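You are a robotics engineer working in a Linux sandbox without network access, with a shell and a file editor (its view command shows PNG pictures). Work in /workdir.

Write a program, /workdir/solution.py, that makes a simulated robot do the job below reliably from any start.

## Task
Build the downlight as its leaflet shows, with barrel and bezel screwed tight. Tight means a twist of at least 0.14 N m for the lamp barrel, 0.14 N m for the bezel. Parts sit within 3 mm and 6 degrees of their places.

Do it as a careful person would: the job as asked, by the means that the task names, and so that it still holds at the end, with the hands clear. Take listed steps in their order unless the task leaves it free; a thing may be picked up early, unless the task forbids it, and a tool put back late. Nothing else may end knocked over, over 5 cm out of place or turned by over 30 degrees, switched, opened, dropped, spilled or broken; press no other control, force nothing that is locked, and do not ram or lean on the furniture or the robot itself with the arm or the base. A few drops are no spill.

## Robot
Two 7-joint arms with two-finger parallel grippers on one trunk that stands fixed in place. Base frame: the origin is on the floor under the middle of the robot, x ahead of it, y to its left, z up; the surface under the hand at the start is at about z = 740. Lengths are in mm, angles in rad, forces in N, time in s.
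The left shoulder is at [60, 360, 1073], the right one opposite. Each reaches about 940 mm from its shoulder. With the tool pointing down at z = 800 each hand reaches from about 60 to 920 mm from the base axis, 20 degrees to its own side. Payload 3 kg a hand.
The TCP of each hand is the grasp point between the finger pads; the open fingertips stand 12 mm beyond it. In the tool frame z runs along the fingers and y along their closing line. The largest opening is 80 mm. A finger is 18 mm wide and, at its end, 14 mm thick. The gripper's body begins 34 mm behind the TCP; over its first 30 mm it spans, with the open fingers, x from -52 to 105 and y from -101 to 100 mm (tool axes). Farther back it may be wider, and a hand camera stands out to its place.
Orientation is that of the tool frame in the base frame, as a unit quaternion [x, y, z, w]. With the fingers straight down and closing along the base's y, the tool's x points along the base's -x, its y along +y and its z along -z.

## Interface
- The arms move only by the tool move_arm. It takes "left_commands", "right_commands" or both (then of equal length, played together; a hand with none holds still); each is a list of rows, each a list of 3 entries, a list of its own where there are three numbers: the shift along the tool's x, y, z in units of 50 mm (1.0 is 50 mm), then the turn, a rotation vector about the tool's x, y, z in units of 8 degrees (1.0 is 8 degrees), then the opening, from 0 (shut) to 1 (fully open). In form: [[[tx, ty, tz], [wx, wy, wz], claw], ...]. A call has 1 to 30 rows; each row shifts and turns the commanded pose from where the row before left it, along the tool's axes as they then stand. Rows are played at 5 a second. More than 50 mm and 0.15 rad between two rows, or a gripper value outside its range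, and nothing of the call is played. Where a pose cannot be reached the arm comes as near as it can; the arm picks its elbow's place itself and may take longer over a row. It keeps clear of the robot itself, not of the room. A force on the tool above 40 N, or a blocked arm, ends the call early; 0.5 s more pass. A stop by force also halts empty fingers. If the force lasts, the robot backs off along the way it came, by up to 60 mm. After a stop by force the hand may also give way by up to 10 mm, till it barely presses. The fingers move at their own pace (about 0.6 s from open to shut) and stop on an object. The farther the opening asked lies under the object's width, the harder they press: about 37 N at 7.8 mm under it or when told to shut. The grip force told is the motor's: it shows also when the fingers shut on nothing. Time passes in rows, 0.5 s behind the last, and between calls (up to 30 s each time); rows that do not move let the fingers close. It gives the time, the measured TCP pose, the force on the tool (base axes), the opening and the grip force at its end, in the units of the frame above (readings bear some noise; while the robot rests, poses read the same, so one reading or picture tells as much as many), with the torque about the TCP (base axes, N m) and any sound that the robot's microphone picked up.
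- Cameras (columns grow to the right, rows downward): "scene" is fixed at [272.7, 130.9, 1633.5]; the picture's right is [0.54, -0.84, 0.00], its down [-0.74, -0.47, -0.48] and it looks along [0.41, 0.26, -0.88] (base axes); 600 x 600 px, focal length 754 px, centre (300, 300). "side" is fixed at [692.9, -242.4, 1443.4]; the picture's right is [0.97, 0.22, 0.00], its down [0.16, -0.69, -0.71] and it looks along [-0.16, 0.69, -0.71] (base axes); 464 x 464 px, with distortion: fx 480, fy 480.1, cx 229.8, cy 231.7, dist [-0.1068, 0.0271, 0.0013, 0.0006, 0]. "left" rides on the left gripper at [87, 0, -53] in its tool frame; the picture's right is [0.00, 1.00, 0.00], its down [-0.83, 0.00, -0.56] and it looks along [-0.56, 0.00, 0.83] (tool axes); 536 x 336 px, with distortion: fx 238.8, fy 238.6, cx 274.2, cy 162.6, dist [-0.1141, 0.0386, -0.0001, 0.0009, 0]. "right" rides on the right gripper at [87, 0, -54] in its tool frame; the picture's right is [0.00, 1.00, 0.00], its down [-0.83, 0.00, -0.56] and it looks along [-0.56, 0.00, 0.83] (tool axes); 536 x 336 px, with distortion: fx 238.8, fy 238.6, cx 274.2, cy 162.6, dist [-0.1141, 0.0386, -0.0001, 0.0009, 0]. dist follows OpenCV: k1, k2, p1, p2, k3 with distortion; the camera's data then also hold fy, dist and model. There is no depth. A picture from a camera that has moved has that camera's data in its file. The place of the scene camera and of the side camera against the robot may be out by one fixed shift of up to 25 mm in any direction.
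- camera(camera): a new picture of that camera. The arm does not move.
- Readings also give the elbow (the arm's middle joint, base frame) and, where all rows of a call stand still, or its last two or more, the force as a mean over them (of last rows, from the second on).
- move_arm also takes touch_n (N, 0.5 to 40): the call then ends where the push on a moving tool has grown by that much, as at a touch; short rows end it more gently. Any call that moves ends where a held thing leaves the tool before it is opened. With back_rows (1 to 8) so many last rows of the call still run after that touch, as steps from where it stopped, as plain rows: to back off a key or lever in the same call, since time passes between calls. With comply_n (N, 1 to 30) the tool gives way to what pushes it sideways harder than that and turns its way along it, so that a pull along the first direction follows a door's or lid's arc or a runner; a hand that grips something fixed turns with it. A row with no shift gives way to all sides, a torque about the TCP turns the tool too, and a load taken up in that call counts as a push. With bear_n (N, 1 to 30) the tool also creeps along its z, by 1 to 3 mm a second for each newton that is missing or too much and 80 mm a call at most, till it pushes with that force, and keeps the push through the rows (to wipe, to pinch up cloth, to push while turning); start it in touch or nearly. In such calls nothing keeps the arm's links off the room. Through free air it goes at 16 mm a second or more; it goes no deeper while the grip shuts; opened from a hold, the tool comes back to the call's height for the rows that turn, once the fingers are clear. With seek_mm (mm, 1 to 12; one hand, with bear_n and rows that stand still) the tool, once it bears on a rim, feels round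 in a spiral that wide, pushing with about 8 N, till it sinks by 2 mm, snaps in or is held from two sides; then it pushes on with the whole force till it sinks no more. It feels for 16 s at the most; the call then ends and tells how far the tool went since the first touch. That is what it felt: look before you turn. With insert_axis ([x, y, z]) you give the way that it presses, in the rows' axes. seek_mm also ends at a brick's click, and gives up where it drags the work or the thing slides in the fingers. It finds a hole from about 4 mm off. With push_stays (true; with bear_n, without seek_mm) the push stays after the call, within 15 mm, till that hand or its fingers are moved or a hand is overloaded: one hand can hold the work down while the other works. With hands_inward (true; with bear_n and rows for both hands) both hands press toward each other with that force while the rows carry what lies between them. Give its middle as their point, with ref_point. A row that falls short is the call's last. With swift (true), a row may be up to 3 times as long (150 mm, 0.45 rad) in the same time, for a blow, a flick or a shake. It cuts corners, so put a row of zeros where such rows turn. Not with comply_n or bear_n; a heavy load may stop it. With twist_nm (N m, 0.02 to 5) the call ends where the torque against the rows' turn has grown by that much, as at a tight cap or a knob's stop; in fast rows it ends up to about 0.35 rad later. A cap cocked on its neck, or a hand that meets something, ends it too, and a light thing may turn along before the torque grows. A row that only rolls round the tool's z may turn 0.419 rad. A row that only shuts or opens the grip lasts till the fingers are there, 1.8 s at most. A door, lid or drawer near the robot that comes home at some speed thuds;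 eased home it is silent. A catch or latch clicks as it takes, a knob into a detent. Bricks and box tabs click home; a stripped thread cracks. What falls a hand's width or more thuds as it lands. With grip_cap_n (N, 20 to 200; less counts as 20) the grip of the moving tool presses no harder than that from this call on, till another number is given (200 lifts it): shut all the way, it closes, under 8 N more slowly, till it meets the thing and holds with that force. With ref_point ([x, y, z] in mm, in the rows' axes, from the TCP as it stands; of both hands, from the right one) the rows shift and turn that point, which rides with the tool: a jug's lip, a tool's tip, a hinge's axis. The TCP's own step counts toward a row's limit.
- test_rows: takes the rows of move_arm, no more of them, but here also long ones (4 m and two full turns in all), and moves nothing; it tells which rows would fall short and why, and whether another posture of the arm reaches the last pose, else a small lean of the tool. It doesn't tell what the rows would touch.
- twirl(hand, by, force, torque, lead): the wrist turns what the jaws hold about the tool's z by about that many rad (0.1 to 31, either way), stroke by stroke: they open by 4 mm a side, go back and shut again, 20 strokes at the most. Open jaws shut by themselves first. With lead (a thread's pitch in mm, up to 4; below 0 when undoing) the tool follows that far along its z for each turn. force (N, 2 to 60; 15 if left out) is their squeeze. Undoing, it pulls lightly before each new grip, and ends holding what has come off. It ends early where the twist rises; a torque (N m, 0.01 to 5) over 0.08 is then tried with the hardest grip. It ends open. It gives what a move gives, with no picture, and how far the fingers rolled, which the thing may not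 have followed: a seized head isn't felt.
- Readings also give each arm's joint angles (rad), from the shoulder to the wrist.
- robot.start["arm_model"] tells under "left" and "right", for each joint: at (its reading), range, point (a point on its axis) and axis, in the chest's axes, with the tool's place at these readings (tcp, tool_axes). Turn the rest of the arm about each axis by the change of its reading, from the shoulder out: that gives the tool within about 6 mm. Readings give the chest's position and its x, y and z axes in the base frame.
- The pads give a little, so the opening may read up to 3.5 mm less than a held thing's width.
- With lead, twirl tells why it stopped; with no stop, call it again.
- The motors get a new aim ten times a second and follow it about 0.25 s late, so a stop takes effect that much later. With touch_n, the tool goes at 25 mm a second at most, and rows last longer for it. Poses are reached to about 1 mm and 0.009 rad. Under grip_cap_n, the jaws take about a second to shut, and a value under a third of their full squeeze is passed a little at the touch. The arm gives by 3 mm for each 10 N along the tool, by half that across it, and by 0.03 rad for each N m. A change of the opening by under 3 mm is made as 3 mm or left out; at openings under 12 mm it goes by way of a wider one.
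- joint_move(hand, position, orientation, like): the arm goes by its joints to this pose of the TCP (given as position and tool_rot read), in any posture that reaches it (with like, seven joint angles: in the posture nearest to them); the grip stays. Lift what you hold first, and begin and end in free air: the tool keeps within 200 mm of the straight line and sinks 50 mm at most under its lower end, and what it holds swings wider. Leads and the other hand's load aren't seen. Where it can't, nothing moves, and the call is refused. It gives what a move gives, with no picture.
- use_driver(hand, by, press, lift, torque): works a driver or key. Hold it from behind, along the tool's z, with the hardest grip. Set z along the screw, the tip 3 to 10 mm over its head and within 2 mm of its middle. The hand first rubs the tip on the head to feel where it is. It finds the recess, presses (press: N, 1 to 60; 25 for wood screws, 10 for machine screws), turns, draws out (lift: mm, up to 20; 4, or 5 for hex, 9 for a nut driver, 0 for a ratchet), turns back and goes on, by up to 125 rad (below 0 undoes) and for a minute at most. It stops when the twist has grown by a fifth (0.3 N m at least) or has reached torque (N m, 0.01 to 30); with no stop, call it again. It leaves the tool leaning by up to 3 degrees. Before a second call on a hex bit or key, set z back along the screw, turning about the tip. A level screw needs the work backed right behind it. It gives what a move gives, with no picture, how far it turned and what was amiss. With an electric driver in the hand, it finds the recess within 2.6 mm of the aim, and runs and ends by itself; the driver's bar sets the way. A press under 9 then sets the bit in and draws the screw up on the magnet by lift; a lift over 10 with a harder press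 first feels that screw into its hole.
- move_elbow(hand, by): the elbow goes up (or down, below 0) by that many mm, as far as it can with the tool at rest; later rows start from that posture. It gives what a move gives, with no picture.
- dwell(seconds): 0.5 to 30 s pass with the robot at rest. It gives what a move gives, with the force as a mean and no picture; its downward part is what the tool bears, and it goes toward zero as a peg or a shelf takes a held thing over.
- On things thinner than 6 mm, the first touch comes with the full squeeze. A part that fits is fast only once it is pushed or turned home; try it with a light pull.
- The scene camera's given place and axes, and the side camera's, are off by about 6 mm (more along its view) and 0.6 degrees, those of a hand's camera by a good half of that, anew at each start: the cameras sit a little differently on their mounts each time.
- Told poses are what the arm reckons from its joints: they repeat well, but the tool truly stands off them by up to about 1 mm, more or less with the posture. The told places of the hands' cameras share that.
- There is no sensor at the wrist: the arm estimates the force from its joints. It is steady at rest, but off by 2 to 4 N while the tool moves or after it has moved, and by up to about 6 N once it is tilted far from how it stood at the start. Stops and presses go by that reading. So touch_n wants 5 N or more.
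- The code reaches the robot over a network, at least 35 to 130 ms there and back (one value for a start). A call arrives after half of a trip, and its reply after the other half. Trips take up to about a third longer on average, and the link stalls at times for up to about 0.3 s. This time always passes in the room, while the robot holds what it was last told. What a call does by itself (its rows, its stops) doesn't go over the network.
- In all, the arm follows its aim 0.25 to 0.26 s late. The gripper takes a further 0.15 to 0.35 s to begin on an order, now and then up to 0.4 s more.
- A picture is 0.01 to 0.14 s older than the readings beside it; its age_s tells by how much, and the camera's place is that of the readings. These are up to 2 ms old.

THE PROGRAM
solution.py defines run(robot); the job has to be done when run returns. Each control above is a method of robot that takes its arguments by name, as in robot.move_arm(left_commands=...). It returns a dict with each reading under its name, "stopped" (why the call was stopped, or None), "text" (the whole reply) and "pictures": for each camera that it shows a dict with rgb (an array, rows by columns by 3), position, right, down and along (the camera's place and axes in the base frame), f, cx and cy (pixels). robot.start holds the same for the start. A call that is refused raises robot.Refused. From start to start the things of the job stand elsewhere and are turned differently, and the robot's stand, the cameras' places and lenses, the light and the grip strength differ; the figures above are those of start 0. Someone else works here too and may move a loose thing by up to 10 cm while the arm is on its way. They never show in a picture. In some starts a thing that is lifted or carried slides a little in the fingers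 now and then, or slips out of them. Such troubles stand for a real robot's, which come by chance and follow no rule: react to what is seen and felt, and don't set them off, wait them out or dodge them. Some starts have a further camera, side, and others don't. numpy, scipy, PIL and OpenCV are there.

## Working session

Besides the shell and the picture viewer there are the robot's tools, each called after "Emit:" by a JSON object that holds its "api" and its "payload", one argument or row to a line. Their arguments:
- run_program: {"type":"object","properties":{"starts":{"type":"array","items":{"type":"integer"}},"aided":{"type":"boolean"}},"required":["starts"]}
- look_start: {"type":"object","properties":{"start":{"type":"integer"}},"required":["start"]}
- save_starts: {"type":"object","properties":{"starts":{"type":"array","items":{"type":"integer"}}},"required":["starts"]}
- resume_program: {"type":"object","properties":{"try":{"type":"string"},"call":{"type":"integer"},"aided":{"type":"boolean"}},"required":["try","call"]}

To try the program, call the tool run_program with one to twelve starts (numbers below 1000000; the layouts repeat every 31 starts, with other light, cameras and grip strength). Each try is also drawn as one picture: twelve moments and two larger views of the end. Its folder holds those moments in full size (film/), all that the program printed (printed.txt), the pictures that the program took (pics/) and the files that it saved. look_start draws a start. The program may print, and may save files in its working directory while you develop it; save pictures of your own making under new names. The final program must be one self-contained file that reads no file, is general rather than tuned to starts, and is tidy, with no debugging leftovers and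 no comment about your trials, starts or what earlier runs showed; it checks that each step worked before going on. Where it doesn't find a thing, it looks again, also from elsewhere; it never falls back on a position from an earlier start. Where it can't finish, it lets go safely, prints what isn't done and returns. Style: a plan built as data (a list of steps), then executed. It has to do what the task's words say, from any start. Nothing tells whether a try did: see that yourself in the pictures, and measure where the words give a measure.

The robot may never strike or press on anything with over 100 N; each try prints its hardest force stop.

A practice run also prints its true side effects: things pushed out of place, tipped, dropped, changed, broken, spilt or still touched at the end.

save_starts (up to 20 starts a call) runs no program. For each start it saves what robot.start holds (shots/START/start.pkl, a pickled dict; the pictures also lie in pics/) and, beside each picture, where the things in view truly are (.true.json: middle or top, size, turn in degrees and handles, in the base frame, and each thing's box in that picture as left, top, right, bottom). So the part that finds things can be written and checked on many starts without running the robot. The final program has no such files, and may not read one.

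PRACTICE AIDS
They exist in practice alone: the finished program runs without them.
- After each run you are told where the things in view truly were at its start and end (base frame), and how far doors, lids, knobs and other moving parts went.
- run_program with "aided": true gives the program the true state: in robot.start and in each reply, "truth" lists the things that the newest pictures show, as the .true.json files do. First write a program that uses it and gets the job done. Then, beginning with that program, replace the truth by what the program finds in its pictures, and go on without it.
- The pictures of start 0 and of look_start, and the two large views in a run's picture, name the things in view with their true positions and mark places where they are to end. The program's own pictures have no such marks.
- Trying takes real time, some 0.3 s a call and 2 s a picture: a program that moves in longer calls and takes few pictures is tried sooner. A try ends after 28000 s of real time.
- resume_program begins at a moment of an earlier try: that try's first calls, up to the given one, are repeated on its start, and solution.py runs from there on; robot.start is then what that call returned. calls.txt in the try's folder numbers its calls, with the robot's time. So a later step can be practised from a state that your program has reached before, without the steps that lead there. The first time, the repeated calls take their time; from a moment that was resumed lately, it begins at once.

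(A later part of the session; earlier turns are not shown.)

```bash
cd /workdir && cat src/h_scout.py
```

```text
# ---------------------------------------------------------------- where things are

# Places to look the table over from: mm from the leaflet, mm from the wall, yaw.
CORNERS = ((120, 170, -60), (120, 400, 60), (310, 400, 60), (310, 170, -60))
SIDES = ((200, 150, -90), (210, 290, 0), (200, 480, 90))


class Scout:
    """Keeps track of the loose parts and of the lamp, which is the heat sink with all that is on it."""

    def __init__(self, hand):
        self.hand, self.pilot, self.eye = hand, Pilot(hand), Eye(hand)
        self.room = self.pilot.room
        self.places = {}                         # of the parts on the table
        self.to_fit = [*CLIPS, *(part for part in ROUND if part is not SINK)]
        self.offered = None                      # the last part brought to the lamp, which may be on it
        self.lamp, self.crown = Place(np.zeros(3)), SINK
        self.gauged = np.zeros(3)                # where the lamp stood when its yaw was measured
        self.filled = []                         # the sides of the heat sink that have their clip
        self.views, self.groups = [], []         # of the last survey
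        self.calibrated = False

    def explore(self):
        """Finds the bounds of the table and everything on it."""
        self.hand.park_other()
        views = []
        for station, pitch in (([602, 300, 1047], -34), ([680, 300, 1047], -12)):
            self.pilot.travel(station, [0, pitch, -0.5])
            views.append(self.eye.look())
        self.room.chart(views, self.eye.table)
        views += self.overview(CORNERS)
        self.room.chart(views, self.eye.table)
        self.survey(views)
        self.room.chart(self.views, self.eye.table)
        print("room", self.room.wall, self.room.back, self.room.front)  #DBG

    def tour(self, stations, postures):
        """Takes a picture at each of the stations in each of the postures."""
        views = []
        for posture in postures:
            for station in stations(*posture[:2]):
                self.pilot.travel(station, posture)
                views.append(self.eye.look())
        return views

    def overview(self, spots):
        views = []
        for back, wall, yaw in spots:
            def stations(yaw, pitch):
                return [[self.room.back - back, self.room.wall - wall, TABLE + 300] - attitude(yaw, pitch) @ CAMERA]

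            views += self.tour(stations, self.pilot.postures(stations, [yaw, yaw / 2, 0], [-25], 80, near=yaw)[:1])
        return views

    def three_sides(self, stations):
        """A posture each for the stations from the right, the front and the left, as far as there is room."""
        return [posture for yaw in (-95, 0, 95)
                for posture in self.pilot.postures(stations, yaw + YAWS[9:16], [0, -15], 80, near=yaw)[:1]]

    def survey(self, views=()):
        """Finds the lamp and all loose parts, looking again from elsewhere if one is missing."""
        views = list(views) or self.overview(CORNERS)
        try:
            self.pick_out(views)
        except Lost as trouble:
            print("   again:", trouble)  #DBG
            self.pick_out(views + self.overview(SIDES))

    def pick_out(self, views):
        """Finds the lamp and all loose parts in these views."""
        eye, held = self.eye, self.hand.hold and self.hand.hold.part
        tops, taken = {}, []
        if len(self.filled) == 2:
            pairs = list(combinations(eye.search_paddles(views, self.room), 2))
            if not pairs:
                raise Lost("the lamp is not to be seen")
            pair = min(pairs, key=lambda two: abs(apart(*two) - 2 * PADDLE_REACH))
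            self.lamp.top = at_height(np.mean(pair, 0), self.crown.top)
            taken.append(self.lamp.top)
        for part in ROUND:
            if part is not held and (part in self.to_fit or part is SINK and not taken):
                top = eye.search(views, part, self.room, [*taken, *tops.values()])
                if top is not None:
                    tops[part] = top
                elif part is not self.offered:
                    raise Lost(f"the {part.name} is not to be seen")
        self.views, self.groups = views, [(top, eye.sightings(views, part, top, 15)) for part, top in tops.items()]
        adjusted = adjust(self.groups, None if self.calibrated else eye.mount) if tops else []
        self.places = {part: Place(at_height(top, part.top)) for part, top in zip(tops, adjusted)}
        if SINK in tops:
            self.lamp.top = self.places.pop(SINK).top
        found = eye.search_paddles(views, self.room)
        self.follow_paddles([paddle for paddle in found if paddle[2] > TABLE + PADDLE_HEIGHT - 4], 10)
        clips = [clip for clip in CLIPS if clip in self.to_fit and clip is not held]
        loose = [paddle for paddle in found if all(np.linalg.norm(paddle - self.pocket(side)) > 12 for side in self.filled)]
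        if len(loose) < len(clips):
            raise Lost("a clip is not to be seen")
        for clip, paddle in zip(clips, sorted(loose[:len(clips)], key=lambda paddle: -abs(paddle[2] - TABLE - LEVEL.height))):
            self.places[clip] = Place(paddle, 0, None)
            if abs(paddle[2] - TABLE - clip.top) < 4:
                yaw = clip_yaw(views, paddle, eye.table)
                self.places[clip] = Place(at_height(paddle, clip.top), yaw)
                self.room.posts["holder"] = posts(paddle, yaw, range(-89, 0, 21), 26, 16)
        self.mark()
        print("survey", {part.name: (place.top, place.yaw) for part, place in self.places.items()}, self.lamp)  #DBG

    def follow_paddles(self, found, slack):
        """Takes the lamp's yaw from the paddles that belong to it. Returns how far it has turned clockwise."""
        lamp = self.lamp
        ends = [end for end in found if abs(apart(end, lamp.top) - PADDLE_REACH) < slack]
        if not ends or not self.filled:
            return 0.0
        period = 360 / len(self.filled)
        turn = np.mean([wrap(lamp.yaw + self.filled[0] - bearing(end - lamp.top) - 60, period) + 60 for end in ends])
        lamp.yaw -= turn
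        return turn

    def calibrate(self):
        """Looks at one part from three sides to learn how the camera sits on the hand."""
        def stations(yaw, _):
            return [top + 90 * UP + 40 * heading(yaw), top + 60 * UP]

        choices = []
        for part in (SINK, LED, LENS, BEZEL):
            top = self.places.get(part, self.lamp).top
            choices.append((part, top, self.three_sides(stations)))
            if len(choices[-1][2]) == 3:
                break
        part, top, postures = max(choices, key=lambda choice: len(choice[2]))
        views = self.tour(stations, postures)
        self.eye.align(self.views + views)
        sightings = self.eye.sightings(views, part, top, 15)
        top = adjust([(top, 3 * sightings), *self.groups], self.eye.mount)[0]
        print("mount", part.name, self.eye.mount, self.eye.shift, len(views), np.array([np.linalg.norm(view.project(top) - pixel) for view, pixel in sightings]))  #DBG
        if sum(np.linalg.norm(view.project(top) - pixel) < 1.5 for view, pixel in sightings) < 4:
            raise Lost(f"the {part.name} is not where it was")
        self.calibrated = True
        self.pick_out(self.views)

    def examine(self, clip):
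        """Looks at a clip from three sides to see how it lies."""
        def stations(yaw, _):
            return [guess + 75 * UP + 25 * heading(yaw)]

        guess = self.places[clip].top
        views = self.tour(stations, self.three_sides(stations))
        paddle = self.eye.locate(views, clip, guess, 22)
        if paddle is None:
            raise Lost(f"the {clip.name} is not where it was")
        self.places[clip] = Place(paddle, *clip_pose(views, paddle, self.eye.table))
        self.mark()

    def pocket(self, side):
        """Where the paddle of the clip on this side of the heat sink belongs."""
        return at_height(self.lamp.top + PADDLE_REACH * heading(self.lamp.yaw + side), PADDLE_HEIGHT)

    def mark(self):
        """Tells the room where the parts are."""
        for part in (*ROUND, *CLIPS):
            self.room.posts.pop(part, None)
        for part, place in self.places.items():
            steps, height = ((0, -18), 23) if part in CLIPS else ((0,), part.top)
            self.room.posts[part] = posts(place.top, place.yaw, steps, part.radius, height)
        lamp = self.lamp
        self.room.posts["lamp"] = np.concatenate([posts(lamp.top, 0, [0], 32, max(46, self.crown.top))] + [
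            posts(lamp.top, lamp.yaw + side, (36, 55), 14, 33) for side in self.filled])

    def find_lamp(self, yaw, crown):
        """Measures where the lamp stands and how it is turned, taking its top to be this crown. Returns the views."""
        hand, lamp = self.hand, self.lamp
        guess = at_height(lamp.top, crown.top)

        def stations(yaw, _):
            steep = guess + 100 * UP + 45 * heading(yaw)
            return [steep] if hand.hold and crown is not SINK else [steep, guess + 75 * UP]

        views = self.tour(stations, [self.pilot.best(stations, yaw + YAWS[6:19], [0, 15], hand.opening, near=yaw)])
        top = self.eye.locate(views, crown, guess)
        print("   lamp", top, None if top is None else top - guess)  #DBG
        if top is None or abs(top[2] - guess[2]) > 5:
            raise Lost(f"the {crown.name} is not where it should be")
        lamp.top, self.crown = at_height(top, crown.top), crown
        known = apart(top, self.gauged) < 5
        if crown is SINK and not (known and hand.hold):
            guesses = lamp.yaw + np.arange(-12, 13, 4) if self.filled or known and self.offered else range(0, 180, 4)
            lamp.yaw += wrap(pockets_yaw(views, top, guesses) - lamp.yaw, 180)
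            self.gauged = top
            print("   yaw", round(lamp.yaw, 1))  #DBG
        self.mark()
        return views

    def across(self):
        """The hand's yaw, near its present one, for looking at the lamp across the line of its pockets."""
        return wrap(self.lamp.yaw + 90 - self.hand.yaw / 2, 180) + self.hand.yaw / 2

    def watch(self, posture):
        """Looks at the lamp from above. Returns how far it has turned clockwise since the last look."""
        lamp = self.lamp
        self.pilot.travel(lamp.top + 85 * UP + 30 * heading(posture[0]), posture, ("lamp",))
        view = self.eye.look()
        top = self.eye.locate([view], self.crown, lamp.top)
        if top is None:
            raise Lost("the lamp is not where it was")
        print("   moved", top - lamp.top)  #DBG
        lamp.top = at_height(top, self.crown.top)
        patches = paddles(view, grid(top, 85, 0.5, PADDLE_HEIGHT), self.eye.table)
        turn = self.follow_paddles([patch.mean(0) for patch in patches], 6)
        print("   turned", round(turn, 1))  #DBG
        return turn
```

```bash
cd /workdir && cat src/i_job.py
```

```text
# ---------------------------------------------------------------- the job


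@dataclass(frozen=True)
class Fit:
    """How a part is held and how it goes on. Heights are those of its foot above the table."""
    part: Part
    grip: float    # the TCP above the foot
    width: float   # between the pads
    rim: float     # where it would be caught if it were off its place
    seat: float    # where it comes to rest
    play: tuple    # how far under and over its seat it may be felt to be
    crown: Part    # what the top of the lamp then looks like
    key: float = 0  # the turn after which it fits again, 0 for any


def lamp_with(name, top, edge, *rims):
    return Part(f"lamp with the {name}", 32, top, edge, rims)


SINK_FIT = Fit(SINK, 45.5, 39, 0, 0, (0, 0), SINK, 180)
CLIP_FITS = [Fit(clip, 21.5, 14.2, 18.7, 8.8, (-3, 7), SINK, 360) for clip in CLIPS]
LED_FIT = Fit(LED, 13.5, 32.9, 46, 40, (-3, 3), lamp_with("LED module", 47.5, LED.edge, 17, 6.5), 180)
BARREL_FIT = Fit(BARREL, 24, 47.7, 40, 36.5, (-2.2, 1.8), lamp_with("barrel", 70.5, BARREL.edge, 20.5, 22.5))
REFLECTOR_FIT = Fit(REFLECTOR, 26, 38.9, 66, 53, (-4, 4), lamp_with("reflector", 70, Edge((drum(20, 0, -3.5),), 1), 18, 20))
LENS_FIT = Fit(LENS, 16, 38.5, 70, 67.3, (-2.2, 1.4), lamp_with("lens", 79, Edge((drum(20, 0, -9),)), 20))
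BEZEL_FIT = Fit(BEZEL, 23, 59.2, 65, 65, (-2.2, 1.3), lamp_with("bezel", 85.8, Edge((drum(29.8, 0),)), 17, 30))
PITCHES = (0, -10, 10, -20, 20, -30, 30)
TIPPING = (25, -50)   # the pitches at which a clip is gripped and let go to give it a quarter turn
LOWEST = 13.5         # the TCP above the table with the fingertips just clear of it
FEEL = 0.9 * block(range(-3, 4), range(-2, 3), [0])   # where to try when a part is caught: forward, sideways
LIGHT_PUSH, FIRM_PUSHES, TIGHT = 11, (25, 27, 29, 29), 0.18
TRIES = 8


def dip(pitch):
    """How much lower the fingers' lowest corner is when they are pitched."""
    return max(0.0, 12 * np.cos(np.radians(pitch)) + 9 * abs(np.sin(np.radians(pitch))) - 12)


def approach(top, grip, pitch):
    """Two places to look at a part from, and where the TCP grips it."""
    return [top + (rise + 1.7 * max(pitch, 0)) * UP for rise in (105, 45)] + [at_height(top, grip + dip(pitch))]


def opening_for(width):
    return min(80, width + 18)


class Builder(Scout):
    """The steps of the job."""

    def __init__(self, robot):
        super().__init__(Hand(robot))
        self.creep = np.zeros(3)   # how the hand gives way sideways for each mm that it presses down
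        self.blocked = []          # yaws at which the hand met something on its way down to the part in question

    def persist(self, action, arguments):
        """Does a step, looking the table over and starting anew whenever something is lost."""
        for attempt in range(TRIES):
            try:
                if attempt:
                    self.rise()
                    self.survey()
                return action(self, *arguments)
            except Lost as trouble:
                reason = trouble
                print("LOST", trouble)  #DBG
        raise Failed(reason)

    def rise(self):
        hand = self.hand
        hand.glide(at_height(hand.aim, max(hand.aim[2] - TABLE, 150)))
        if not hand.hold:
            hand.jaws(80)

    def withdraw(self):
        """Puts down what the hand may still hold and lifts it clear."""
        with suppress(Lost, Failed, self.hand.robot.Refused):
            if self.hand.hold:
                self.rise()
                self.lay_down(self.hand.pitch)
        with suppress(Lost, self.hand.robot.Refused):
            self.hand.glide(at_height(self.hand.aim, 200))

    # ------------------------------------------------------------ picking up

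    def ways_to(self, top, grip, width, yaws, pitches, spared):
        """The postures, the best first, in which the open fingers can come down to either side of a part."""
        yaws = [yaw for yaw in yaws if all(abs(wrap(yaw - other)) > 40 for other in self.blocked)]
        return self.pilot.postures(lambda _, pitch: approach(top, grip, pitch), yaws, pitches, opening_for(width), spared)

    def grip(self, part, point, yaw, narrowest, widest):
        """Comes down on a point and shuts the fingers."""
        hand, opening = self.hand, self.hand.opening
        hand.glide(at_height(point, hand.aim[2] - TABLE), yaw=yaw)
        if not hand.glide(point - (hand.position - hand.aim), touch_n=10):
            self.blocked.append(hand.yaw)
            raise Lost(f"something is in the way to the {part.name}")
        hand.jaws(0)
        print("   grip", hand.position - point, hand.width)  #DBG
        if not narrowest < hand.width < widest:
            hand.jaws(opening)
            raise Lost(f"the {part.name} is not between the fingers")
        self.blocked = []

    def lift(self, hold):
        hand = self.hand
        hand.hold = hold
        del self.places[hold.part]
        self.mark()
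        hand.glide(hand.aim + 20 * UP, step=10)
        hand.glide(hand.aim + 100 * UP)

    def way_to_take(self, fit):
        """The posture for picking a part up, if possible one from which it can go on the lamp, and the grip's height."""
        part, place = fit.part, self.places[fit.part]
        grip = max(LOWEST, place.top[2] - TABLE + fit.grip - part.top)
        yaws, spared = (both_ways(place.yaw), (part, "holder")) if part in CLIPS else (YAWS, (part,))
        postures = self.ways_to(place.top, grip, fit.width, yaws, PITCHES, spared)
        for posture in postures:
            if self.placing(fit, place.level_pitch(*posture[:2]), place.yaw - posture[0], 0):
                return posture, grip
        return next(iter(postures), None), grip

    def take(self, fit):
        """Picks a loose part up."""
        hand, part = self.hand, fit.part
        if part in CLIPS:
            self.set_upright(fit)
        place, (posture, grip) = self.places[part], self.way_to_take(fit)
        if posture is None:
            raise Failed(f"the {part.name} is out of reach")
        print("take", part.name, posture)  #DBG
        hand.jaws(opening_for(fit.width))
        self.pilot.travel(approach(place.top, grip, posture[1])[0], posture)
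        views = []
        for station, span in enumerate((15, 5)):
            if station:
                hand.glide(approach(place.top, grip, posture[1])[station])
            views.append(self.eye.look())
            top = self.eye.locate(views[-1:], part, place.top, span)
            if top is None:
                raise Lost(f"the {part.name} is not where it was")
            print("   seen", turned(top - place.top, -hand.yaw))  #DBG
            place.top = np.r_[top[:2], place.top[2]]
        if part is SINK:
            place.yaw = pockets_yaw(views, top, range(0, 180, 4))
        elif part is LED:
            place.yaw = holes_yaw(views[1], top)
        elif part in CLIPS and place.lie is LEVEL:
            place.yaw = clip_yaw(views, top, self.eye.table)
        yaw = hand.yaw + (wrap(place.yaw - hand.yaw, 180) if part in CLIPS else 0)
        self.grip(part, approach(place.top, grip, posture[1])[2], yaw, fit.width - 2.5, fit.width + 2.5)
        pitch, top = place.level_pitch(hand.yaw, hand.pitch), (place.top - hand.position) @ hand.tool
        solid = block((-34, 14), (-11, 11), (-23, 6)) if part in CLIPS else drum(part.radius + 2, -8 - part.top, 2)
        hold = Hold(part, hand.width, top + turned(solid, place.yaw) @ attitude(hand.yaw, pitch), place.yaw - hand.yaw,
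                    pitch, (attitude(0, pitch) @ top - part.top * UP) * [1, 0, 1])
        if part in ROUND:
            xs, ys = np.arange(-1, 1, 0.02) * (fit.width / 2 + 3), np.arange(-1, 1, 0.04) * fit.width / 4
            hold.view = self.eye.look()
            hold.face = place.top + turned(block(xs, ys, [0]), hand.yaw).reshape(len(xs), -1, 3)
        self.lift(hold)

    def set_upright(self, fit):
        """Sees to it that a clip is the right way up and within reach."""
        for _ in range(TRIES):
            if self.places[fit.part].lie is None:
                self.examine(fit.part)
            place = self.places[fit.part]
            if place.settled() and not place.lie.roll and self.way_to_take(fit)[0] is not None:
                return
            self.shift_clip(fit)
        raise Failed(f"the {fit.part.name} does not turn the right way up")

    def shift_clip(self, fit):
        """Carries a clip to a free place, with a quarter turn about its length if it needs one and there is room."""
        hand, clip, place = self.hand, fit.part, self.places[fit.part]
        roll = place.lie.roll
        height = 0 if place.settled() and place.lie is not LEVEL else place.top[2] - TABLE
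        by_ends = place.top + CLIP_MIDDLE * heading(place.yaw), max(LOWEST, height + 9), CLIP_LENGTH
        by_sides = place.top, max(LOWEST, height + 2), fit.width
        crosswise = both_ways(place.yaw + 90)
        legward = [yaw for yaw in crosswise if roll == 180 or abs(wrap(yaw - place.yaw - roll)) < 1]
        ways = [(by_ends, legward, TIPPING[:1]), (by_sides, both_ways(place.yaw), PITCHES), (by_ends, crosswise, PITCHES)]
        for spared, ((top, grip, width), yaws, pitches) in product([(clip,), (clip, "holder")], ways):
            postures = self.ways_to(top, grip, width, yaws, pitches, spared)
            if len(postures):
                break
        else:
            raise Failed(f"the {clip.name} is out of reach")
        yaw, pitch, _ = postures[0]
        print("shift", clip.name, postures[0], width, grip)  #DBG
        hand.jaws(opening_for(width))
        self.pilot.travel(approach(top, grip, pitch)[1], postures[0])
        self.grip(clip, approach(top, grip, pitch)[2], yaw, width - 11, width + 4)
        self.lift(Hold(clip, hand.width, block((-30, 30), (-30, 30), (-5, 30))))
        twist = place.yaw + (-90 if roll < 0 else 90) - yaw
        self.lay_down(*((TIPPING[1], 0) if yaws is legward else (pitch, twist)))
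        self.places[clip] = Place(at_height(hand.position, 7), 0, None)

    # ------------------------------------------------------------ putting down

    def lower(self, target, depth):
        """Steps down through target till the hand is held up, but no more than a little past depth under it."""
        hand = self.hand
        hand.glide(target + 4 * UP, touch_n=8)
        lag = hand.position - hand.aim
        for down in np.arange(-2.2, depth + 6.5, 1.2):
            hand.glide(target - down * UP - lag)
            print("      ", round(down, 1), hand.position - target, hand.force)  #DBG
            if hand.position[2] - target[2] + down > 1.2:
                break
        hand.glide(hand.position - lag + 0.3 * UP)

    def let_go(self):
        hand = self.hand
        width, hand.hold = hand.hold.width, None
        hand.jaws(width + 12)
        hand.glide(hand.aim + 60 * UP)

    def set_down(self, spot, posture):
        """Lowers what the hand holds till it stands on the table, and lets go."""
        hold = self.hand.hold
        height = 15 - hold.offset[2] if hold.part in ROUND else 30
        self.pilot.travel(at_height(spot, height + 70), posture, ("lamp",))
        self.hand.glide(at_height(spot, height + 20))
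        self.lower(at_height(spot, height - 5), height - LOWEST)
        self.let_go()

    def lay_down(self, pitch, twist=None):
        """Puts what the hand holds on a free place, with the hand at this pitch.

        With a twist, there is to be room for tipping it over with the hand turned by that much."""
        hand, room = self.hand, self.room
        spots = room.area(250, 25, 0).reshape(-1, 3)
        margin = np.minimum(room.margin(spots), room.gap(spots, room.posts) - 60)
        for spot in spots[np.argsort(apart(spots, hand.position) / 50 - margin.clip(None, 30))[:40]]:
            def stations(yaw, pitch):
                return [station + step * heading(yaw) for station in approach(spot, LOWEST, pitch)[::2] for step in (-12, 12)]

            yaws = YAWS
            if twist is not None:
                tipping = self.pilot.postures(stations, YAWS, TIPPING[:1], opening_for(CLIP_LENGTH), sweep=(-12, 12))
                yaws = wrap(np.unique(tipping[:, 0]) - twist)
            for posture in self.pilot.postures(stations, yaws, [pitch], hand.width + 12, near=hand.yaw)[:1]:
                print("lay down", spot, posture)  #DBG
                return self.set_down(spot, posture)
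        raise Failed(f"there is no place for the {hand.hold.part.name}")

    def site_margin(self, spots, yaw):
        """How much room is left if the lamp stands on these spots with its pockets along yaw."""
        room = self.room
        things = [name for name in room.posts if name not in ("lamp", SINK)]
        gaps = [room.gap(spots + step * heading(yaw), things) - reach
                for step, reach in ((-PADDLE_REACH, 28), (0, 45), (PADDLE_REACH, 28))]
        return np.min([room.margin(spots), *gaps], 0)

    def make_room(self):
        """Moves the heat sink to a free place unless it has one."""
        hand, lamp = self.hand, self.lamp
        spots, yaws = self.room.area(250, 10, SINK.top).reshape(-1, 3), (90, 60, 120, 30, 150, 0)
        margins = np.array([self.site_margin(spots, yaw).clip(None, 20) for yaw in yaws])
        merit = margins - np.abs(np.subtract(yaws, 90))[:, None] / 20 - apart(spots, lamp.top) / 50
        sites = [(spots[best % len(spots)], yaws[best // len(spots)]) for best in np.argsort(-merit.ravel())[:60]]
        enough = min(0, margins.max() - 10)
        print("site", [self.site_margin(lamp.top[None], yaw)[0].round() for yaw in yaws], sites[0], margins.max())  #DBG
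        if not hand.hold:
            if max(self.site_margin(lamp.top[None], yaw)[0] for yaw in yaws) >= enough:
                self.find_lamp(0, SINK)
                if self.site_margin(lamp.top[None], lamp.yaw)[0] >= enough:
                    self.find_lamp(self.across(), SINK)
                    return
            self.places[SINK] = Place(lamp.top, lamp.yaw)
            lamp.top, lamp.yaw = sites[0]
            self.mark()
            self.take(SINK_FIT)
        hold, self.gauged = hand.hold, np.zeros(3)
        for site in sites:
            lamp.top, lamp.yaw = site
            placing = self.placing(SINK_FIT, hold.pitch, hold.twist, hand.yaw)
            if placing:
                self.mark()
                self.set_down(lamp.top - turned(hold.offset, placing[1][0]), placing[1])
                self.find_lamp(self.across(), SINK)
                return
        self.lay_down(hand.pitch)
        raise Lost("the heat sink cannot be set in a free place as it is held")

    # ------------------------------------------------------------ putting on

    def goal(self, fit, side):
        return self.pocket(side) if fit.part in CLIPS else self.lamp.top

    def placing(self, fit, pitch, twist, near):
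        """The side of the lamp and the posture for putting on a part that is turned by twist against the hand."""
        for side in [side for side in (0, 180) if side not in self.filled] if fit.part in CLIPS else [0]:
            def stations(*_):
                return [at_height(self.goal(fit, side), fit.seat + fit.grip + rise) for rise in (0, 90)]

            yaws = YAWS
            if fit.key:
                yaws = wrap(self.lamp.yaw + side - twist, fit.key) + fit.key * np.arange(-1, 2)
                yaws = yaws[np.abs(yaws) < 200]
            for posture in self.pilot.postures(stations, yaws, [pitch], fit.width + 10, ("lamp", fit.part), near)[:1]:
                return side, posture
        return None

    def slid(self):
        """How far the held part is seen to have slid down in the fingers. For a clip that cannot be seen."""
        hold = self.hand.hold
        return slide(hold.view, self.eye.look(), hold.face) if hold.view else 0.0

    def feel_in(self, fit, side, posture):
        """Lowers the held part on its place, then on the places round it, till it goes down to its seat."""
        hand, depth = self.hand, fit.rim - fit.seat
        target = at_height(self.goal(fit, side), fit.rim) - turned(hand.hold.offset, posture[0])
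        print("put", fit.part.name, side, posture, hand.hold.offset, self.lamp)  #DBG
        self.pilot.travel(target + 25 * UP, posture, ("lamp",))
        headroom, sideways = (4, 2.5) if fit.part in CLIPS else (0, 1.2)
        slid = self.slid()
        for step in sorted(FEEL, key=lambda step: np.hypot(step[0], step[1] * sideways))[:21]:
            self.lower(target + turned(step, hand.yaw) + (slid + headroom) * UP, depth + headroom)
            slid = self.slid()
            short = hand.position[2] - target[2] - slid + depth - 0.3
            print("   feel", *step[:2].round(1), round(short, 1), "short")  #DBG
            if fit.play[0] < short < fit.play[1]:
                return True
            hand.glide(at_height(hand.aim, target[2] - TABLE + slid + headroom + 5))
        return False

    def set_in(self, fit):
        """Takes the held part to the lamp and leaves it in its place."""
        hand, hold = self.hand, self.hand.hold
        placing = self.placing(fit, hold.pitch, hold.twist, hand.yaw)
        if placing:
            self.find_lamp(placing[1][0], self.crown)
            placing = self.placing(fit, hold.pitch, hold.twist, hand.yaw)
        self.offered = fit.part
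        if not (placing and self.feel_in(fit, *placing)):
            self.rise()
            self.lay_down(hand.pitch)
            raise Lost(f"the {fit.part.name} does not go on as it is held")
        self.let_go()

    def put_on(self, fit):
        """Fetches a part, sets it on the lamp and checks that it sits there."""
        if fit.part in self.places:
            self.take(fit)
        if self.hand.hold:
            self.set_in(fit)
        views = self.find_lamp(self.across(), fit.crown)
        if fit.part in CLIPS:
            seen = {side: self.eye.locate(views, fit.part, self.pocket(side), 12) for side in (0, 180)}
            print("   paddles", [None if seen[side] is None else turned(seen[side] - self.pocket(side), -self.lamp.yaw - side) for side in seen])  #DBG
            self.filled = [side for side, paddle in seen.items()
                           if paddle is not None and np.linalg.norm(paddle - self.pocket(side)) < 3]
            self.mark()
            if len(self.filled) <= CLIPS.index(fit.part):
                raise Lost(f"the {fit.part.name} does not sit in its pocket")
        self.to_fit.remove(fit.part)

    # ------------------------------------------------------------ screwing

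    def stroke(self, push, turns):
        """Presses the fingertips on the lamp's top and turns clockwise in steps.

        Returns the mean torque, or None if the hand was stopped."""
        hand, touch = self.hand, self.lamp.top + TIP * UP
        hand.glide(touch + 15 * UP, touch + 3 * UP)
        lag, rest = hand.position - hand.aim, hand.force[2]
        depth, torques = 0.3 * push, []
        for turn in (0, 0, *turns):
            if not hand.glide(touch - lag + depth * (self.creep - UP), yaw=hand.yaw - turn, step=4):
                hand.glide(hand.aim + 30 * UP)
                return None
            print("      ", turn, round(depth, 1), hand.position - touch, hand.force, hand.torque)  #DBG
            if turn:
                torques.append(hand.torque)
                self.creep -= 0.5 * (hand.position - touch) * [1, 1, 0] / depth
            depth = np.clip(depth + 0.3 * (push + rest - hand.force[2]), 2, 18)
        self.crown = replace(self.crown, top=hand.position[2] - TIP - TABLE + 0.3)
        self.lamp.top = at_height(self.lamp.top, self.crown.top)
        hand.glide(hand.position - lag + UP, step=4)
        hand.glide(hand.aim + 30 * UP)
        return np.mean(torques)

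    def idle_torque(self):
        """What the torque reads while the hand turns clockwise in free air."""
        hand, torques = self.hand, []
        for _ in range(10):
            hand.glide(hand.aim, yaw=hand.yaw - 5)
            torques.append(hand.torque)
        return np.mean(torques)

    def screw(self, radius, seat):
        """Screws down the ring on top of the lamp, whose top then is at the height seat.

        Only the table's friction holds the lamp, and that grows with the push. So when the lamp turns along under a
        firm push, the thread has borne a firm twist."""
        hand, lamp = self.hand, self.lamp
        hand.jaws(2 * radius - 14)

        def stations(yaw, _):
            return [lamp.top + TIP * UP, lamp.top + 85 * UP + 30 * heading(yaw)]

        posture = self.pilot.best(stations, YAWS, [0], hand.opening, ("lamp",), 60, (0, 60, 120))
        print("screw", posture)  #DBG
        self.watch(posture)
        for _ in range(20):
            self.stroke(LIGHT_PUSH, [30] * (4 if self.crown.top > seat + 0.8 else 2))
            print("stroke", round(self.crown.top, 2))  #DBG
            if self.watch(posture) > 25 and self.crown.top < seat + 1.5:
                break
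        else:
            raise Failed("the ring does not screw down")
        turned_along = False
        for push in FIRM_PUSHES:
            idle = self.idle_torque()
            self.pilot.travel(lamp.top + 40 * UP, posture, ("lamp",))
            torque = self.stroke(push, [5] * 10)
            turn = self.watch(posture)
            print("tighten", push, torque and round(torque - idle, 3), round(idle, 3), round(turn), self.crown.top)  #DBG
            turned_along |= torque is not None and turn > 20
            if torque is not None and torque - idle > TIGHT:
                break
        else:
            if not turned_along:
                raise Failed("the ring does not get tight")
        self.mark()


PLAN = [
    ("look the table over", Builder.explore),
    ("calibrate the hand's camera", Builder.calibrate),
    ("give the heat sink room", Builder.make_room),
    ("put the first clip in", Builder.put_on, CLIP_FITS[0]),
    ("put the second clip in", Builder.put_on, CLIP_FITS[1]),
    ("set the LED module on its pins", Builder.put_on, LED_FIT),
    ("set the barrel on", Builder.put_on, BARREL_FIT),
    ("screw the barrel tight", Builder.screw, 21.4, 66),
    ("put the reflector in", Builder.put_on, REFLECTOR_FIT),
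    ("lay the lens on", Builder.put_on, LENS_FIT),
    ("set the bezel on", Builder.put_on, BEZEL_FIT),
    ("screw the bezel tight", Builder.screw, 25, 81.3),
]


def run(robot):
    builder = Builder(robot)
    for number, (words, action, *arguments) in enumerate(PLAN):
        print("==", words)  #DBG
        try:
            builder.persist(action, arguments)
        except (Failed, robot.Refused) as trouble:
            print(f"Stopped: {trouble}. Not done: {'; '.join(step[0] for step in PLAN[number:])}.")
            builder.eye.look()  #DBG
            break
    builder.withdraw()
```

```bash
cd /workdir && cat src/e_view.py src/f_find.py src/g_eye.py; cat dbg.py build.sh sm2.sh replay.py ed.py
```

```text
class View:
    """A picture of the hand's camera.

    mount holds how that camera is off its told place: a shift (mm) and a turn (0.01 rad) along its own axes."""

    def __init__(self, picture, opening, mount):
        self.mount = mount
        self.place = np.array(picture["position"], float)
        self.axes = Rotation.from_matrix(np.array([picture[key] for key in ("right", "down", "along")]).T).as_matrix()
        self.focal = np.array([picture["f"], picture.get("fy", picture["f"])])
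        self.centre = np.array([picture["cx"], picture["cy"]])
        self.distortion = picture.get("dist", np.zeros(5))
        self.rgb = picture["rgb"].astype(np.float32)
        red, green, blue = np.log(cv2.GaussianBlur(self.rgb, (0, 0), 0.6) + 6).transpose(2, 0, 1)
        self.tones = np.dstack([(red + green + blue) / 3, red - blue, green - (red + blue) / 2])
        self.clear = np.ones(red.shape, np.float32)
        self.clear[[0, -1]] = self.clear[:, [0, -1]] = 0
        for side in (-1, 1):
            for low, high in ((0, 1), (1, 2), (2, 3)):
                self.hide([(x, side * (opening / 2 + y), z) for z, *ys in FINGER_OUTLINE[[low, high]] for y in ys
                           for x in (-12, 12)])

    def hide(self, corners):
        """Marks what a solid with these corners in the tool frame covers."""
        pixels = self.pixels((np.array(corners, float) - CAMERA) @ CAMERA_AXES)
        cv2.fillConvexPoly(self.clear, cv2.convexHull(pixels.round().astype(np.int32)), 0)

    def pixels(self, seen):
        depth = np.maximum(seen[..., 2], 0.55 * np.hypot(seen[..., 0], seen[..., 1]) + 1e-6)
        x, y = seen[..., 0] / depth, seen[..., 1] / depth
        k1, k2, p1, p2, k3 = self.distortion
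        r = x * x + y * y
        gain = 1 + r * (k1 + r * (k2 + r * k3))
        bent = [x * gain + 2 * p1 * x * y + p2 * (r + 2 * x * x), y * gain + p1 * (r + 2 * y * y) + 2 * p2 * x * y]
        return np.stack(bent, -1) * self.focal + self.centre

    def project(self, points):
        seen = (points - self.place) @ self.axes - self.mount[:3]
        return self.pixels(seen @ cv2.Rodrigues(self.mount[3:] / 100)[0])

    def sample(self, image, pixels, smooth=cv2.INTER_LINEAR):
        return cv2.remap(image, pixels.astype(np.float32), None, smooth)

    def at(self, points):
        """Lightness, warmth and greenness at a grid of points, and where they can be seen."""
        pixels = self.project(points)
        return self.sample(self.tones, pixels), self.sample(self.clear, pixels) > 0.99


def grid(centre, span, pitch, height):
    steps = np.arange(-span, span + pitch / 2, pitch)
    x, y = np.meshgrid(centre[0] + steps, centre[1] + steps, indexing="ij")
    return np.dstack([x, y, np.full_like(x, TABLE + height)])


def likeness(view, part, points, table):
    """How well the part's top fits round each point of a level grid: near 1 where it stands, NaN where unseen."""
    pitch = points[1, 0, 0] - points[0, 0, 0]
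    tones, seen = view.at(points)
    steps = np.arange(-int(34 / pitch), int(34 / pitch) + 1) * pitch
    x, y = np.meshgrid(steps, steps, indexing="ij")
    radius, angle = np.hypot(x, y), np.arctan2(y, x)

    def mean(image, weight, sign=1.0):
        return cv2.filter2D(image, -1, (sign * weight / weight.sum()).astype(np.float32))

    down, across = (cv2.Sobel(tones, -1, *way) / (8 * pitch) for way in ((0, 1), (1, 0)))
    energy = (down ** 2 + across ** 2).sum(-1) + 0.02 ** 2
    rims = sum(np.exp(-(radius - rim) ** 2 / 2) for rim in part.rims)
    score = (mean(seen * (down ** 2 - across ** 2).sum(-1) / energy, rims, np.cos(2 * angle))
             + mean(seen * 2 * (down * across).sum(-1) / energy, rims, np.sin(2 * angle)))
    if part.rings and seen.any():
        light = np.where(seen, tones[..., 0], np.median(tones[seen, 0]))
        light -= cv2.medianBlur((light * 45).astype(np.uint8), int(50 / pitch) * 2 + 1) / np.float32(45)
        for (inner, outer), *limits in part.rings:
            ring = (radius >= inner) & (radius <= outer)
            for image, (low, high), weight in zip((light, tones[..., 1] - table[1]), limits, (2, 5)):
                value = mean(image, ring)
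                score -= weight * np.abs(value - value.clip(low, high))
    slope = apart(points, view.place) / (view.place[2] - points[..., 2])
    return np.where((mean(seen.astype(np.float32), rims) > 0.9) & (slope < 1.2), score, np.nan)


def silhouette(view, corners):
    """Points along the outline of a convex solid, and which way is outward there in the picture."""
    pixels = view.project(corners)
    first = cv2.convexHull(pixels.astype(np.float32), returnPoints=False)[:, 0]
    second = np.roll(first, -1)
    side = pixels[second] - pixels[first]
    length = np.linalg.norm(side, axis=1)
    along = np.arange(0.5, length.sum(), 1.5)
    k = np.searchsorted(length.cumsum(), along)
    back = (length.cumsum()[k] - along) / length[k]
    points = corners[second[k]] + back[:, None] * (corners[first[k]] - corners[second[k]])
    return points, side[k, ::-1] * [1, -1] / length[k, None]


def steepest(view, edge, pixels, outward, reach):
    """Where the picture changes most across an outline, and how much (0 where no edge is seen)."""
    steps = np.arange(-reach - 0.5, reach + 0.6, 0.25)
    line = pixels[:, None] + steps[:, None] * outward[:, None]
    colour = view.sample(view.rgb, line, cv2.INTER_CUBIC)
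    change = 4 * ndimage.gaussian_filter1d(colour, 2, axis=1, order=1)[:, 2:-2]
    rise = edge.contrast * change.mean(-1) if edge.contrast else np.sqrt((change ** 2).mean(-1))
    peak = rise.argmax(1).clip(1, rise.shape[1] - 2)
    before, best, after = (rise[np.arange(len(peak)), peak + k] for k in (-1, 0, 1))
    offset = steps[peak + 2] + (0.125 * (before - after) / np.minimum(before - 2 * best + after, -1e-6)).clip(-1, 1)
    good = (best > 2.5) & (best >= np.maximum(before, after)) & (view.sample(view.clear, line).min(1) > 0.99)
    return pixels + offset[:, None] * outward, best * good


def sight(view, edge, top, yaw=0.0):
    """Fits an outline from this first guess. Returns its top's centre, its yaw and the share of it that fits."""
    for reach in (3.0, 2.0, 1.5):
        points, outward = map(np.concatenate, zip(*(silhouette(view, top + turned(solid, yaw)) for solid in edge.solids)))
        if edge.cover is not None:
            hull = cv2.convexHull(view.project(top + edge.cover).astype(np.float32))
            bare = [cv2.pointPolygonTest(hull, pixel, True) < -1 for pixel in view.project(points).tolist()]
            points, outward = points[bare], outward[bare]
        if len(points) < 12:
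            return top, yaw, 0.0
        found, strength = steepest(view, edge, view.project(points), outward, reach)
        weight = np.sqrt(strength.clip(0, 15) / 15)

        def misses(change):
            moved = view.project(top + np.r_[change[:2], 0] + turned(points - top, change[2]))
            return np.r_[(((moved - found) * outward).sum(1) + change[3]) * weight, change / edge.slack]

        fit = least_squares(misses, np.zeros(4), loss="cauchy", f_scale=0.25)
        top, yaw = top + np.r_[fit.x[:2], 0], yaw + fit.x[2]
    return top, yaw, np.mean((strength > 0) & (np.abs(fit.fun[:-4]) < 0.5))


def adjust(groups, mount=None):
    """Places things from where they were sighted, and the camera on its mount too if that is given.

    A group is a thing's expected top and its sightings, each a view and a pixel."""
    tops = np.array([top for top, _ in groups])

    def misses(values):
        shifts, prior = values[:tops.size].reshape(-1, 3), []
        if mount is not None:
            mount[:] = values[tops.size:]
            prior = mount / [15, 15, 15, 2, 2, 2]
        seen = [view.project(top) - pixel for top, (_, sightings) in zip(tops + shifts, groups)
                for view, pixel in sightings]
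        return np.r_[np.ravel(seen), 0.25 * shifts[:, 2], prior]

    first = np.r_[np.zeros(tops.size), [] if mount is None else mount]
    fit = least_squares(misses, first, loss="soft_l1", f_scale=0.4)
    misses(fit.x)
    return tops + fit.x[:tops.size].reshape(-1, 3)


def paddles(view, points, table):
    """The orange paddles that are wholly seen on a level grid, each as the points that it covers."""
    tones, seen = view.at(points)
    _, warm, green = (tones - table).transpose(2, 0, 1)
    labels, count = ndimage.label(seen & (warm / 2 - green > 0.42) & (warm / 2 + green > 0.1))
    cut = labels[ndimage.binary_dilation(~seen, iterations=2, border_value=1)]
    cell = (points[1, 0, 0] - points[0, 0, 0]) ** 2
    patches = [points[labels == label] for label in range(1, count + 1) if label not in cut]
    return [patch for patch in patches if 100 < len(patch) * cell < 650]


def overlap(one, other):
    """How far the hulls of two sets of pixels are the same, from 0 to 1."""
    one, other = (cv2.convexHull(pixels.astype(np.float32)) for pixels in (one, other))
    return 2 * cv2.intersectConvexConvex(one, other)[0] / (cv2.contourArea(one) + cv2.contourArea(other))


def clip_pose(views, paddle, table):
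    """The yaw and the lie that best explain the outline of a clip's paddle and the grey of its steel."""
    poses = list(product(range(-180, 180, 3), LIES))
    axes = Rotation.from_euler("ZYX", [(yaw, lie.tilt, lie.roll) for yaw, lie in poses], degrees=True).as_matrix()
    corners, steel = (paddle + np.einsum("nij,kj->nki", axes, shape) for shape in (PADDLE, STEEL))
    score = -len(views) / 20 * np.abs([paddle[2] - TABLE - lie.height for _, lie in poses])
    for view in views:
        for patch in paddles(view, grid(paddle, 22, 0.5, paddle[2] - TABLE), table):
            outline = cv2.convexHull(view.project(patch).astype(np.float32))
            score += [3 * overlap(outline, pixels) for pixels in view.project(corners)]
        tones, seen = view.at(steel)
        light, warm, _ = (tones - table).transpose(2, 0, 1)
        score += (seen * (light > -1) * (-warm / 0.15).clip(0, 1)).mean(1)
    print("   lies", paddle, score.reshape(-1, 5).max(0) / len(views), poses[score.argmax()])  #DBG
    return poses[score.argmax()]


def clip_yaw(views, paddle, table):
    """Which way the paddle of a clip in its brown holder points: away from the holder."""
    yaws = np.arange(-180, 180, 1.0)
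    plate = block(np.arange(-102, 9, 3), np.arange(-21, 22, 3), [0])
    points = at_height(paddle, 5) + np.array([turned(plate, yaw) for yaw in yaws])
    score = np.zeros(len(yaws))
    for view in views:
        tones, seen = view.at(points)
        score += (seen * ((tones[..., 1] - table[1]).clip(0.1, 0.3) - 0.15)).sum(1)
    return yaws[ndimage.gaussian_filter1d(score, 2, mode="wrap").argmax()]


def holes_yaw(view, top):
    """The line through the LED module's two dark holes."""
    angles = np.arange(0, 360, 2)
    tones, _ = view.at(top + np.multiply.outer([11, 12, 13], [heading(angle) for angle in angles]))
    light = tones[..., 0].mean(0)
    dark = (np.median(light) - light - 0.08).clip(0)
    return np.angle((dark ** 2 * np.exp(2j * np.radians(angles))).sum(), deg=True) / 2


def pockets_yaw(views, top, guesses):
    """The line through the heat sink's two pockets."""
    yaws, shares = np.array([sight(view, POCKETS, top, guess)[1:] for view in views for guess in guesses]).T
    votes = (np.abs(wrap(yaws[:, None] - yaws, 180)) < 2) * shares ** 6 + 1e-12
    best = votes.sum(1).argmax()
    return yaws[best] + np.average(wrap(yaws - yaws[best], 180), weights=votes[best])


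def edge_pattern(tones):
    """The directions of the edges in a patch, whatever their strength and sign."""
    down, across = (cv2.Sobel(tones, -1, *way) / 8 for way in ((0, 1), (1, 0)))
    energy = (down ** 2 + across ** 2).sum(-1) + 0.015 ** 2
    pattern = np.array([(down ** 2 - across ** 2).sum(-1), 2 * (down * across).sum(-1)]) / energy
    return pattern - pattern.mean((1, 2), keepdims=True)


def slide(before, now, face):
    """How far a held part has slid down between two pictures. face is a grid over its top in the first one."""
    first = edge_pattern(before.sample(before.tones, before.project(face)))
    drops = np.arange(-2, 14, 0.2)
    score = np.array([(first * edge_pattern(now.sample(now.tones, before.project(face - drop * UP)))).sum()
                      for drop in drops])
    print("    slide", round(drops[score.argmax()], 1), round(score.max() / (first ** 2).sum(), 2), round(score[abs(drops - drops[score.argmax()]) > 1.5].max() / score.max(), 2))  #DBG
    return drops[score.argmax()]


@dataclass
class Place:
    """Where the centre of a part's top is, and how the part is turned."""
    top: np.ndarray
    yaw: float = 0.0
    lie: Lie = LEVEL   # None for a clip that is out of its holder and has yet to be examined

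    def settled(self):
        """Whether a clip is as high as its lie would have it."""
        return abs(self.top[2] - TABLE - self.lie.height) < 3

    def level_pitch(self, yaw, pitch):
        """The hand's pitch at which the part is level, once gripped at this yaw and pitch."""
        return pitch + self.lie.tilt * np.cos(np.radians(yaw - self.yaw))


class Eye:
    """Takes pictures with the hand's camera and finds parts in them."""

    def __init__(self, hand):
        self.hand = hand
        self.mount = np.zeros(6)
        self.shift = np.zeros(3)
        self.table = None

    def look(self):
        view = View(self.hand.robot.camera(camera="left")["pictures"]["left"], self.hand.width, self.mount)
        view.tcp, view.place = self.hand.position, view.place - self.shift
        if self.hand.hold:
            view.hide(self.hand.hold.corners)
        if self.table is None:
            tones, seen = view.at(grid((580, 320), 100, 4, 0))
            self.table = np.median(tones[seen], 0)
        return view

    def align(self, views):
        """Takes out the fixed shift between the told places of the camera and of the TCP."""
        terms = np.concatenate([np.c_[view.axes, np.eye(3)] for view in views] + [[0.3 * np.eye(6)[5]]])
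        levers = np.concatenate([view.place - view.tcp for view in views] + [[0]])
        shift = np.linalg.lstsq(terms, levers, rcond=None)[0][3:]
        self.shift = self.shift + shift
        for view in views:
            view.place = view.place - shift

    def sightings(self, views, part, guess, span):
        """Each view that shows the part within span of the guess, with the pixel of its top's centre."""
        points = grid(guess, span + 52, 1.5, guess[2] - TABLE)
        found = []
        for view in views:
            score = np.nan_to_num(likeness(view, part, points, self.table), nan=-1) * (apart(points, guess) < span)
            if score.max() > 0.35:
                top, _, share = sight(view, part.edge, points.reshape(-1, 3)[score.argmax()])
                if share > 0.4:
                    found.append((view, view.project(top)))
            print("     sight", part.name, round(score.max(), 2), (round(share, 2), top) if score.max() > .35 else None)  #DBG
        return found

    def locate(self, views, part, guess, span=15):
        """The centre of the part's top near the guess, or None."""
        if part in CLIPS:
            points = grid(guess, span + 20, 0.4, guess[2] - TABLE)
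            found = [(view, view.project(patch.mean(0))) for view in views
                     for patch in paddles(view, points, self.table) if apart(patch.mean(0), guess) < span]
        else:
            found = self.sightings(views, part, guess, span)
        return adjust([(guess, found)])[0] if found else None

    def search(self, views, part, room, taken):
        """Where on the table the views agree best on the part, away from the taken places, or None."""
        points = room.area(350, 1.5, part.top)
        scores = np.array([likeness(view, part, points, self.table) for view in views])
        seen = np.isfinite(scores)
        peaks = ndimage.maximum_filter(np.nan_to_num(scores, nan=-9), (1, 9, 9))
        agreed = ndimage.uniform_filter((peaks * seen).sum(0) / (seen.sum(0) + 0.3), 5) * room.on_table(points)
        for place in taken:
            agreed[apart(points, place) < 35] = 0
        print("   search", part.name, round(agreed.max(), 2), points.reshape(-1, 3)[agreed.argmax()])  #DBG
        return points.reshape(-1, 3)[agreed.argmax()] if agreed.max() > 0.4 else None

    def search_paddles(self, views, room):
        """The middles of the paddles on the table, those that most views agree on first."""
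        points = room.area(350, 1.5, 15)
        seen = [(view, patch.mean(0)) for view in views for patch in paddles(view, points, self.table)]
        seen, found = [(view, spot) for view, spot in seen if room.on_table(spot)], []
        while seen:
            guesses = [view.place + (spot - view.place) * (view.place[2] - TABLE - height) / (view.place[2] - spot[2])
                       for view, spot in seen for height in (15, 5, 25, 10, 20, 30)]
            near = np.array([[np.linalg.norm(view.project(guess) - view.project(spot)) for view, spot in seen]
                             for guess in guesses])
            best = (8 - near).clip(0).sum(1).argmax()
            agreeing = [(view, view.project(spot)) for (view, spot), miss in zip(seen, near[best]) if miss < 8]
            found.append(adjust([(guesses[best], agreeing)])[0])
            print("   paddle at", found[-1], len(agreeing))  #DBG
            seen = [sighting for sighting, miss in zip(seen, near[best]) if miss >= 8]
        return found


import pickle, time, builtins, traceback
_f=open("out.txt","w"); _log=[]; _calls=[]; _n=[0]
np.set_printoptions(suppress=True,precision=2,linewidth=220,legacy='1.25')
def print(*a):
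    builtins.print(*a,file=_f,flush=True)
    if str(a[0]).startswith('Stopped'): builtins.print(*a)
class _Spy:
    def __init__(s,r): s._r=r; s.start=r.start; s.Refused=r.Refused; s.last={}
    def __getattr__(s,name):
        def call(**k):
            r=getattr(s._r,name)(**k); _n[0]+=1
            if r.get('stopped'): print('      STOP',name,r['stopped'],r['text'][:160].replace('\n',' '))
            if 'left_position' in r: s.last=r
            _calls.append((name,k,{a:b for a,b in r.items() if a not in('pictures','truth','text')}))
            if name=='camera':
                p=dict(r['pictures'][k['camera']]); p['rgb']=cv2.imencode('.png',p['rgb'])[1]
                _log.append(dict(call=_n[0],pic=p,truth=r.get('truth'),pos=s.last.get('left_position'),rot=s.last.get('left_tool_rot'),opening=s.last.get('left_gripper_width')))
                print('     pic',len(_log)-1,'call',_n[0],*[(t['name'].split()[-1],*map(int,t['centre']),int(t['yaw']),t['tilt']) for t in r.get('truth') or [] if t['name']=='heat sink' or (t['name']=='spring clip' and t['tilt']>1) or (t['centre'][2]>(757 if 'clip' in t['name'] else 764.5) and t['name'].split()[-1] in('clip','module','barrel','reflector','lens','bezel'))])
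            return r
        return call
_run=run
def run(robot):
    try: _run(_Spy(robot))
    except Exception: print('Stopped CRASH',traceback.format_exc())
    pickle.dump(_log,open('log.pkl','wb')); pickle.dump(({a:b for a,b in robot.start.items() if a!='pictures'},_calls),open('calls.pkl','wb'))
#!/bin/bash
cd /workdir; cat src/[a-z]_*.py "$@" > solution.py; python3 -m py_compile solution.py; wc -l solution.py
#!/bin/bash
# short summary of a run
echo "#### $1"
grep -v '^     sight\|search\|^       \|^survey\|^     pic\|seen\|paddle\|yaw [-0-9.]*$\|grip\|  lamp\|moved\|turned\|^==' runs/$1/out.txt | sed 's/Place(top=array//; s/  */ /g' | awk '/^ feel/{printf "{%s,%s:%s}", $2,$3,$4; next} /^ slide/{ if ($2>0.9||$2<-0.9||$3<0.3) printf "<s%s %s>", $2,$3; next} /^stroke/{printf "%s ", $2; next} /^put/{printf "put "; next} /^take/{printf "\n%s ", $0; next} /^tighten/{printf "T%s:%s/%s ", $2,$3,$5; next} /^screw/{printf "\n%s ", $0; next} {print substr($0,1,170)}'; echo
# replays a run offline with its own solution.py (or the present src with fresh=True); returns the namespace
import pickle,sys,os,builtins,numpy as np
from data import loadrun
class End(Exception): pass
class Fake:
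    class Refused(Exception): pass
    def __init__(s,run,upto):
        s.start,s.calls=pickle.load(open(f'/workdir/runs/{run}/calls.pkl','rb')); s.pics=iter(loadrun(run)); s.n=0; s.upto=upto
    def __getattr__(s,name):
        def call(**k):
            if s.n>=min(len(s.calls),s.upto) or s.calls[s.n][0]!=name: raise End(f'call {s.n} {name}')
            r=dict(s.calls[s.n][2],text=''); s.n+=1
            if name=='camera': s.entry=next(s.pics); r['pictures']={k['camera']:s.entry['pic']}
            return r
        return call
def replay(run,upto=1e9,fresh=False,quiet=True):
    import glob
    src=''.join(open(f).read() for f in sorted(glob.glob('/workdir/src/[a-z]_*.py'))) if fresh else open(f'/workdir/runs/{run}/solution.py').read().split('\nimport pickle, time')[0]
    N={'__name__':'__main__'}; exec(compile(src,'sol','exec'),N)
    if quiet: N['print']=lambda *a:None
    b=N['Builder'](Fake(run,upto)); N['Builder_']=N['Builder']; N['Builder']=lambda r:b
    try: N['run'](b.hand.robot)
    except End as e: builtins.print('end',e)
    N['b']=b; np.set_printoptions(precision=2,suppress=True,linewidth=200); return N
def sub(p,old,new,cnt=1):
    p='/workdir/src/'+p; s=open(p).read(); assert old in s,(p,old); open(p,'w').write(s.replace(old,new,cnt))
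def between(p,a,b,new):
    p='/workdir/src/'+p; s=open(p).read(); i=s.index(a); j=s.index(b,i) if b else len(s); open(p,'w').write(s[:i]+new+s[j:])
```

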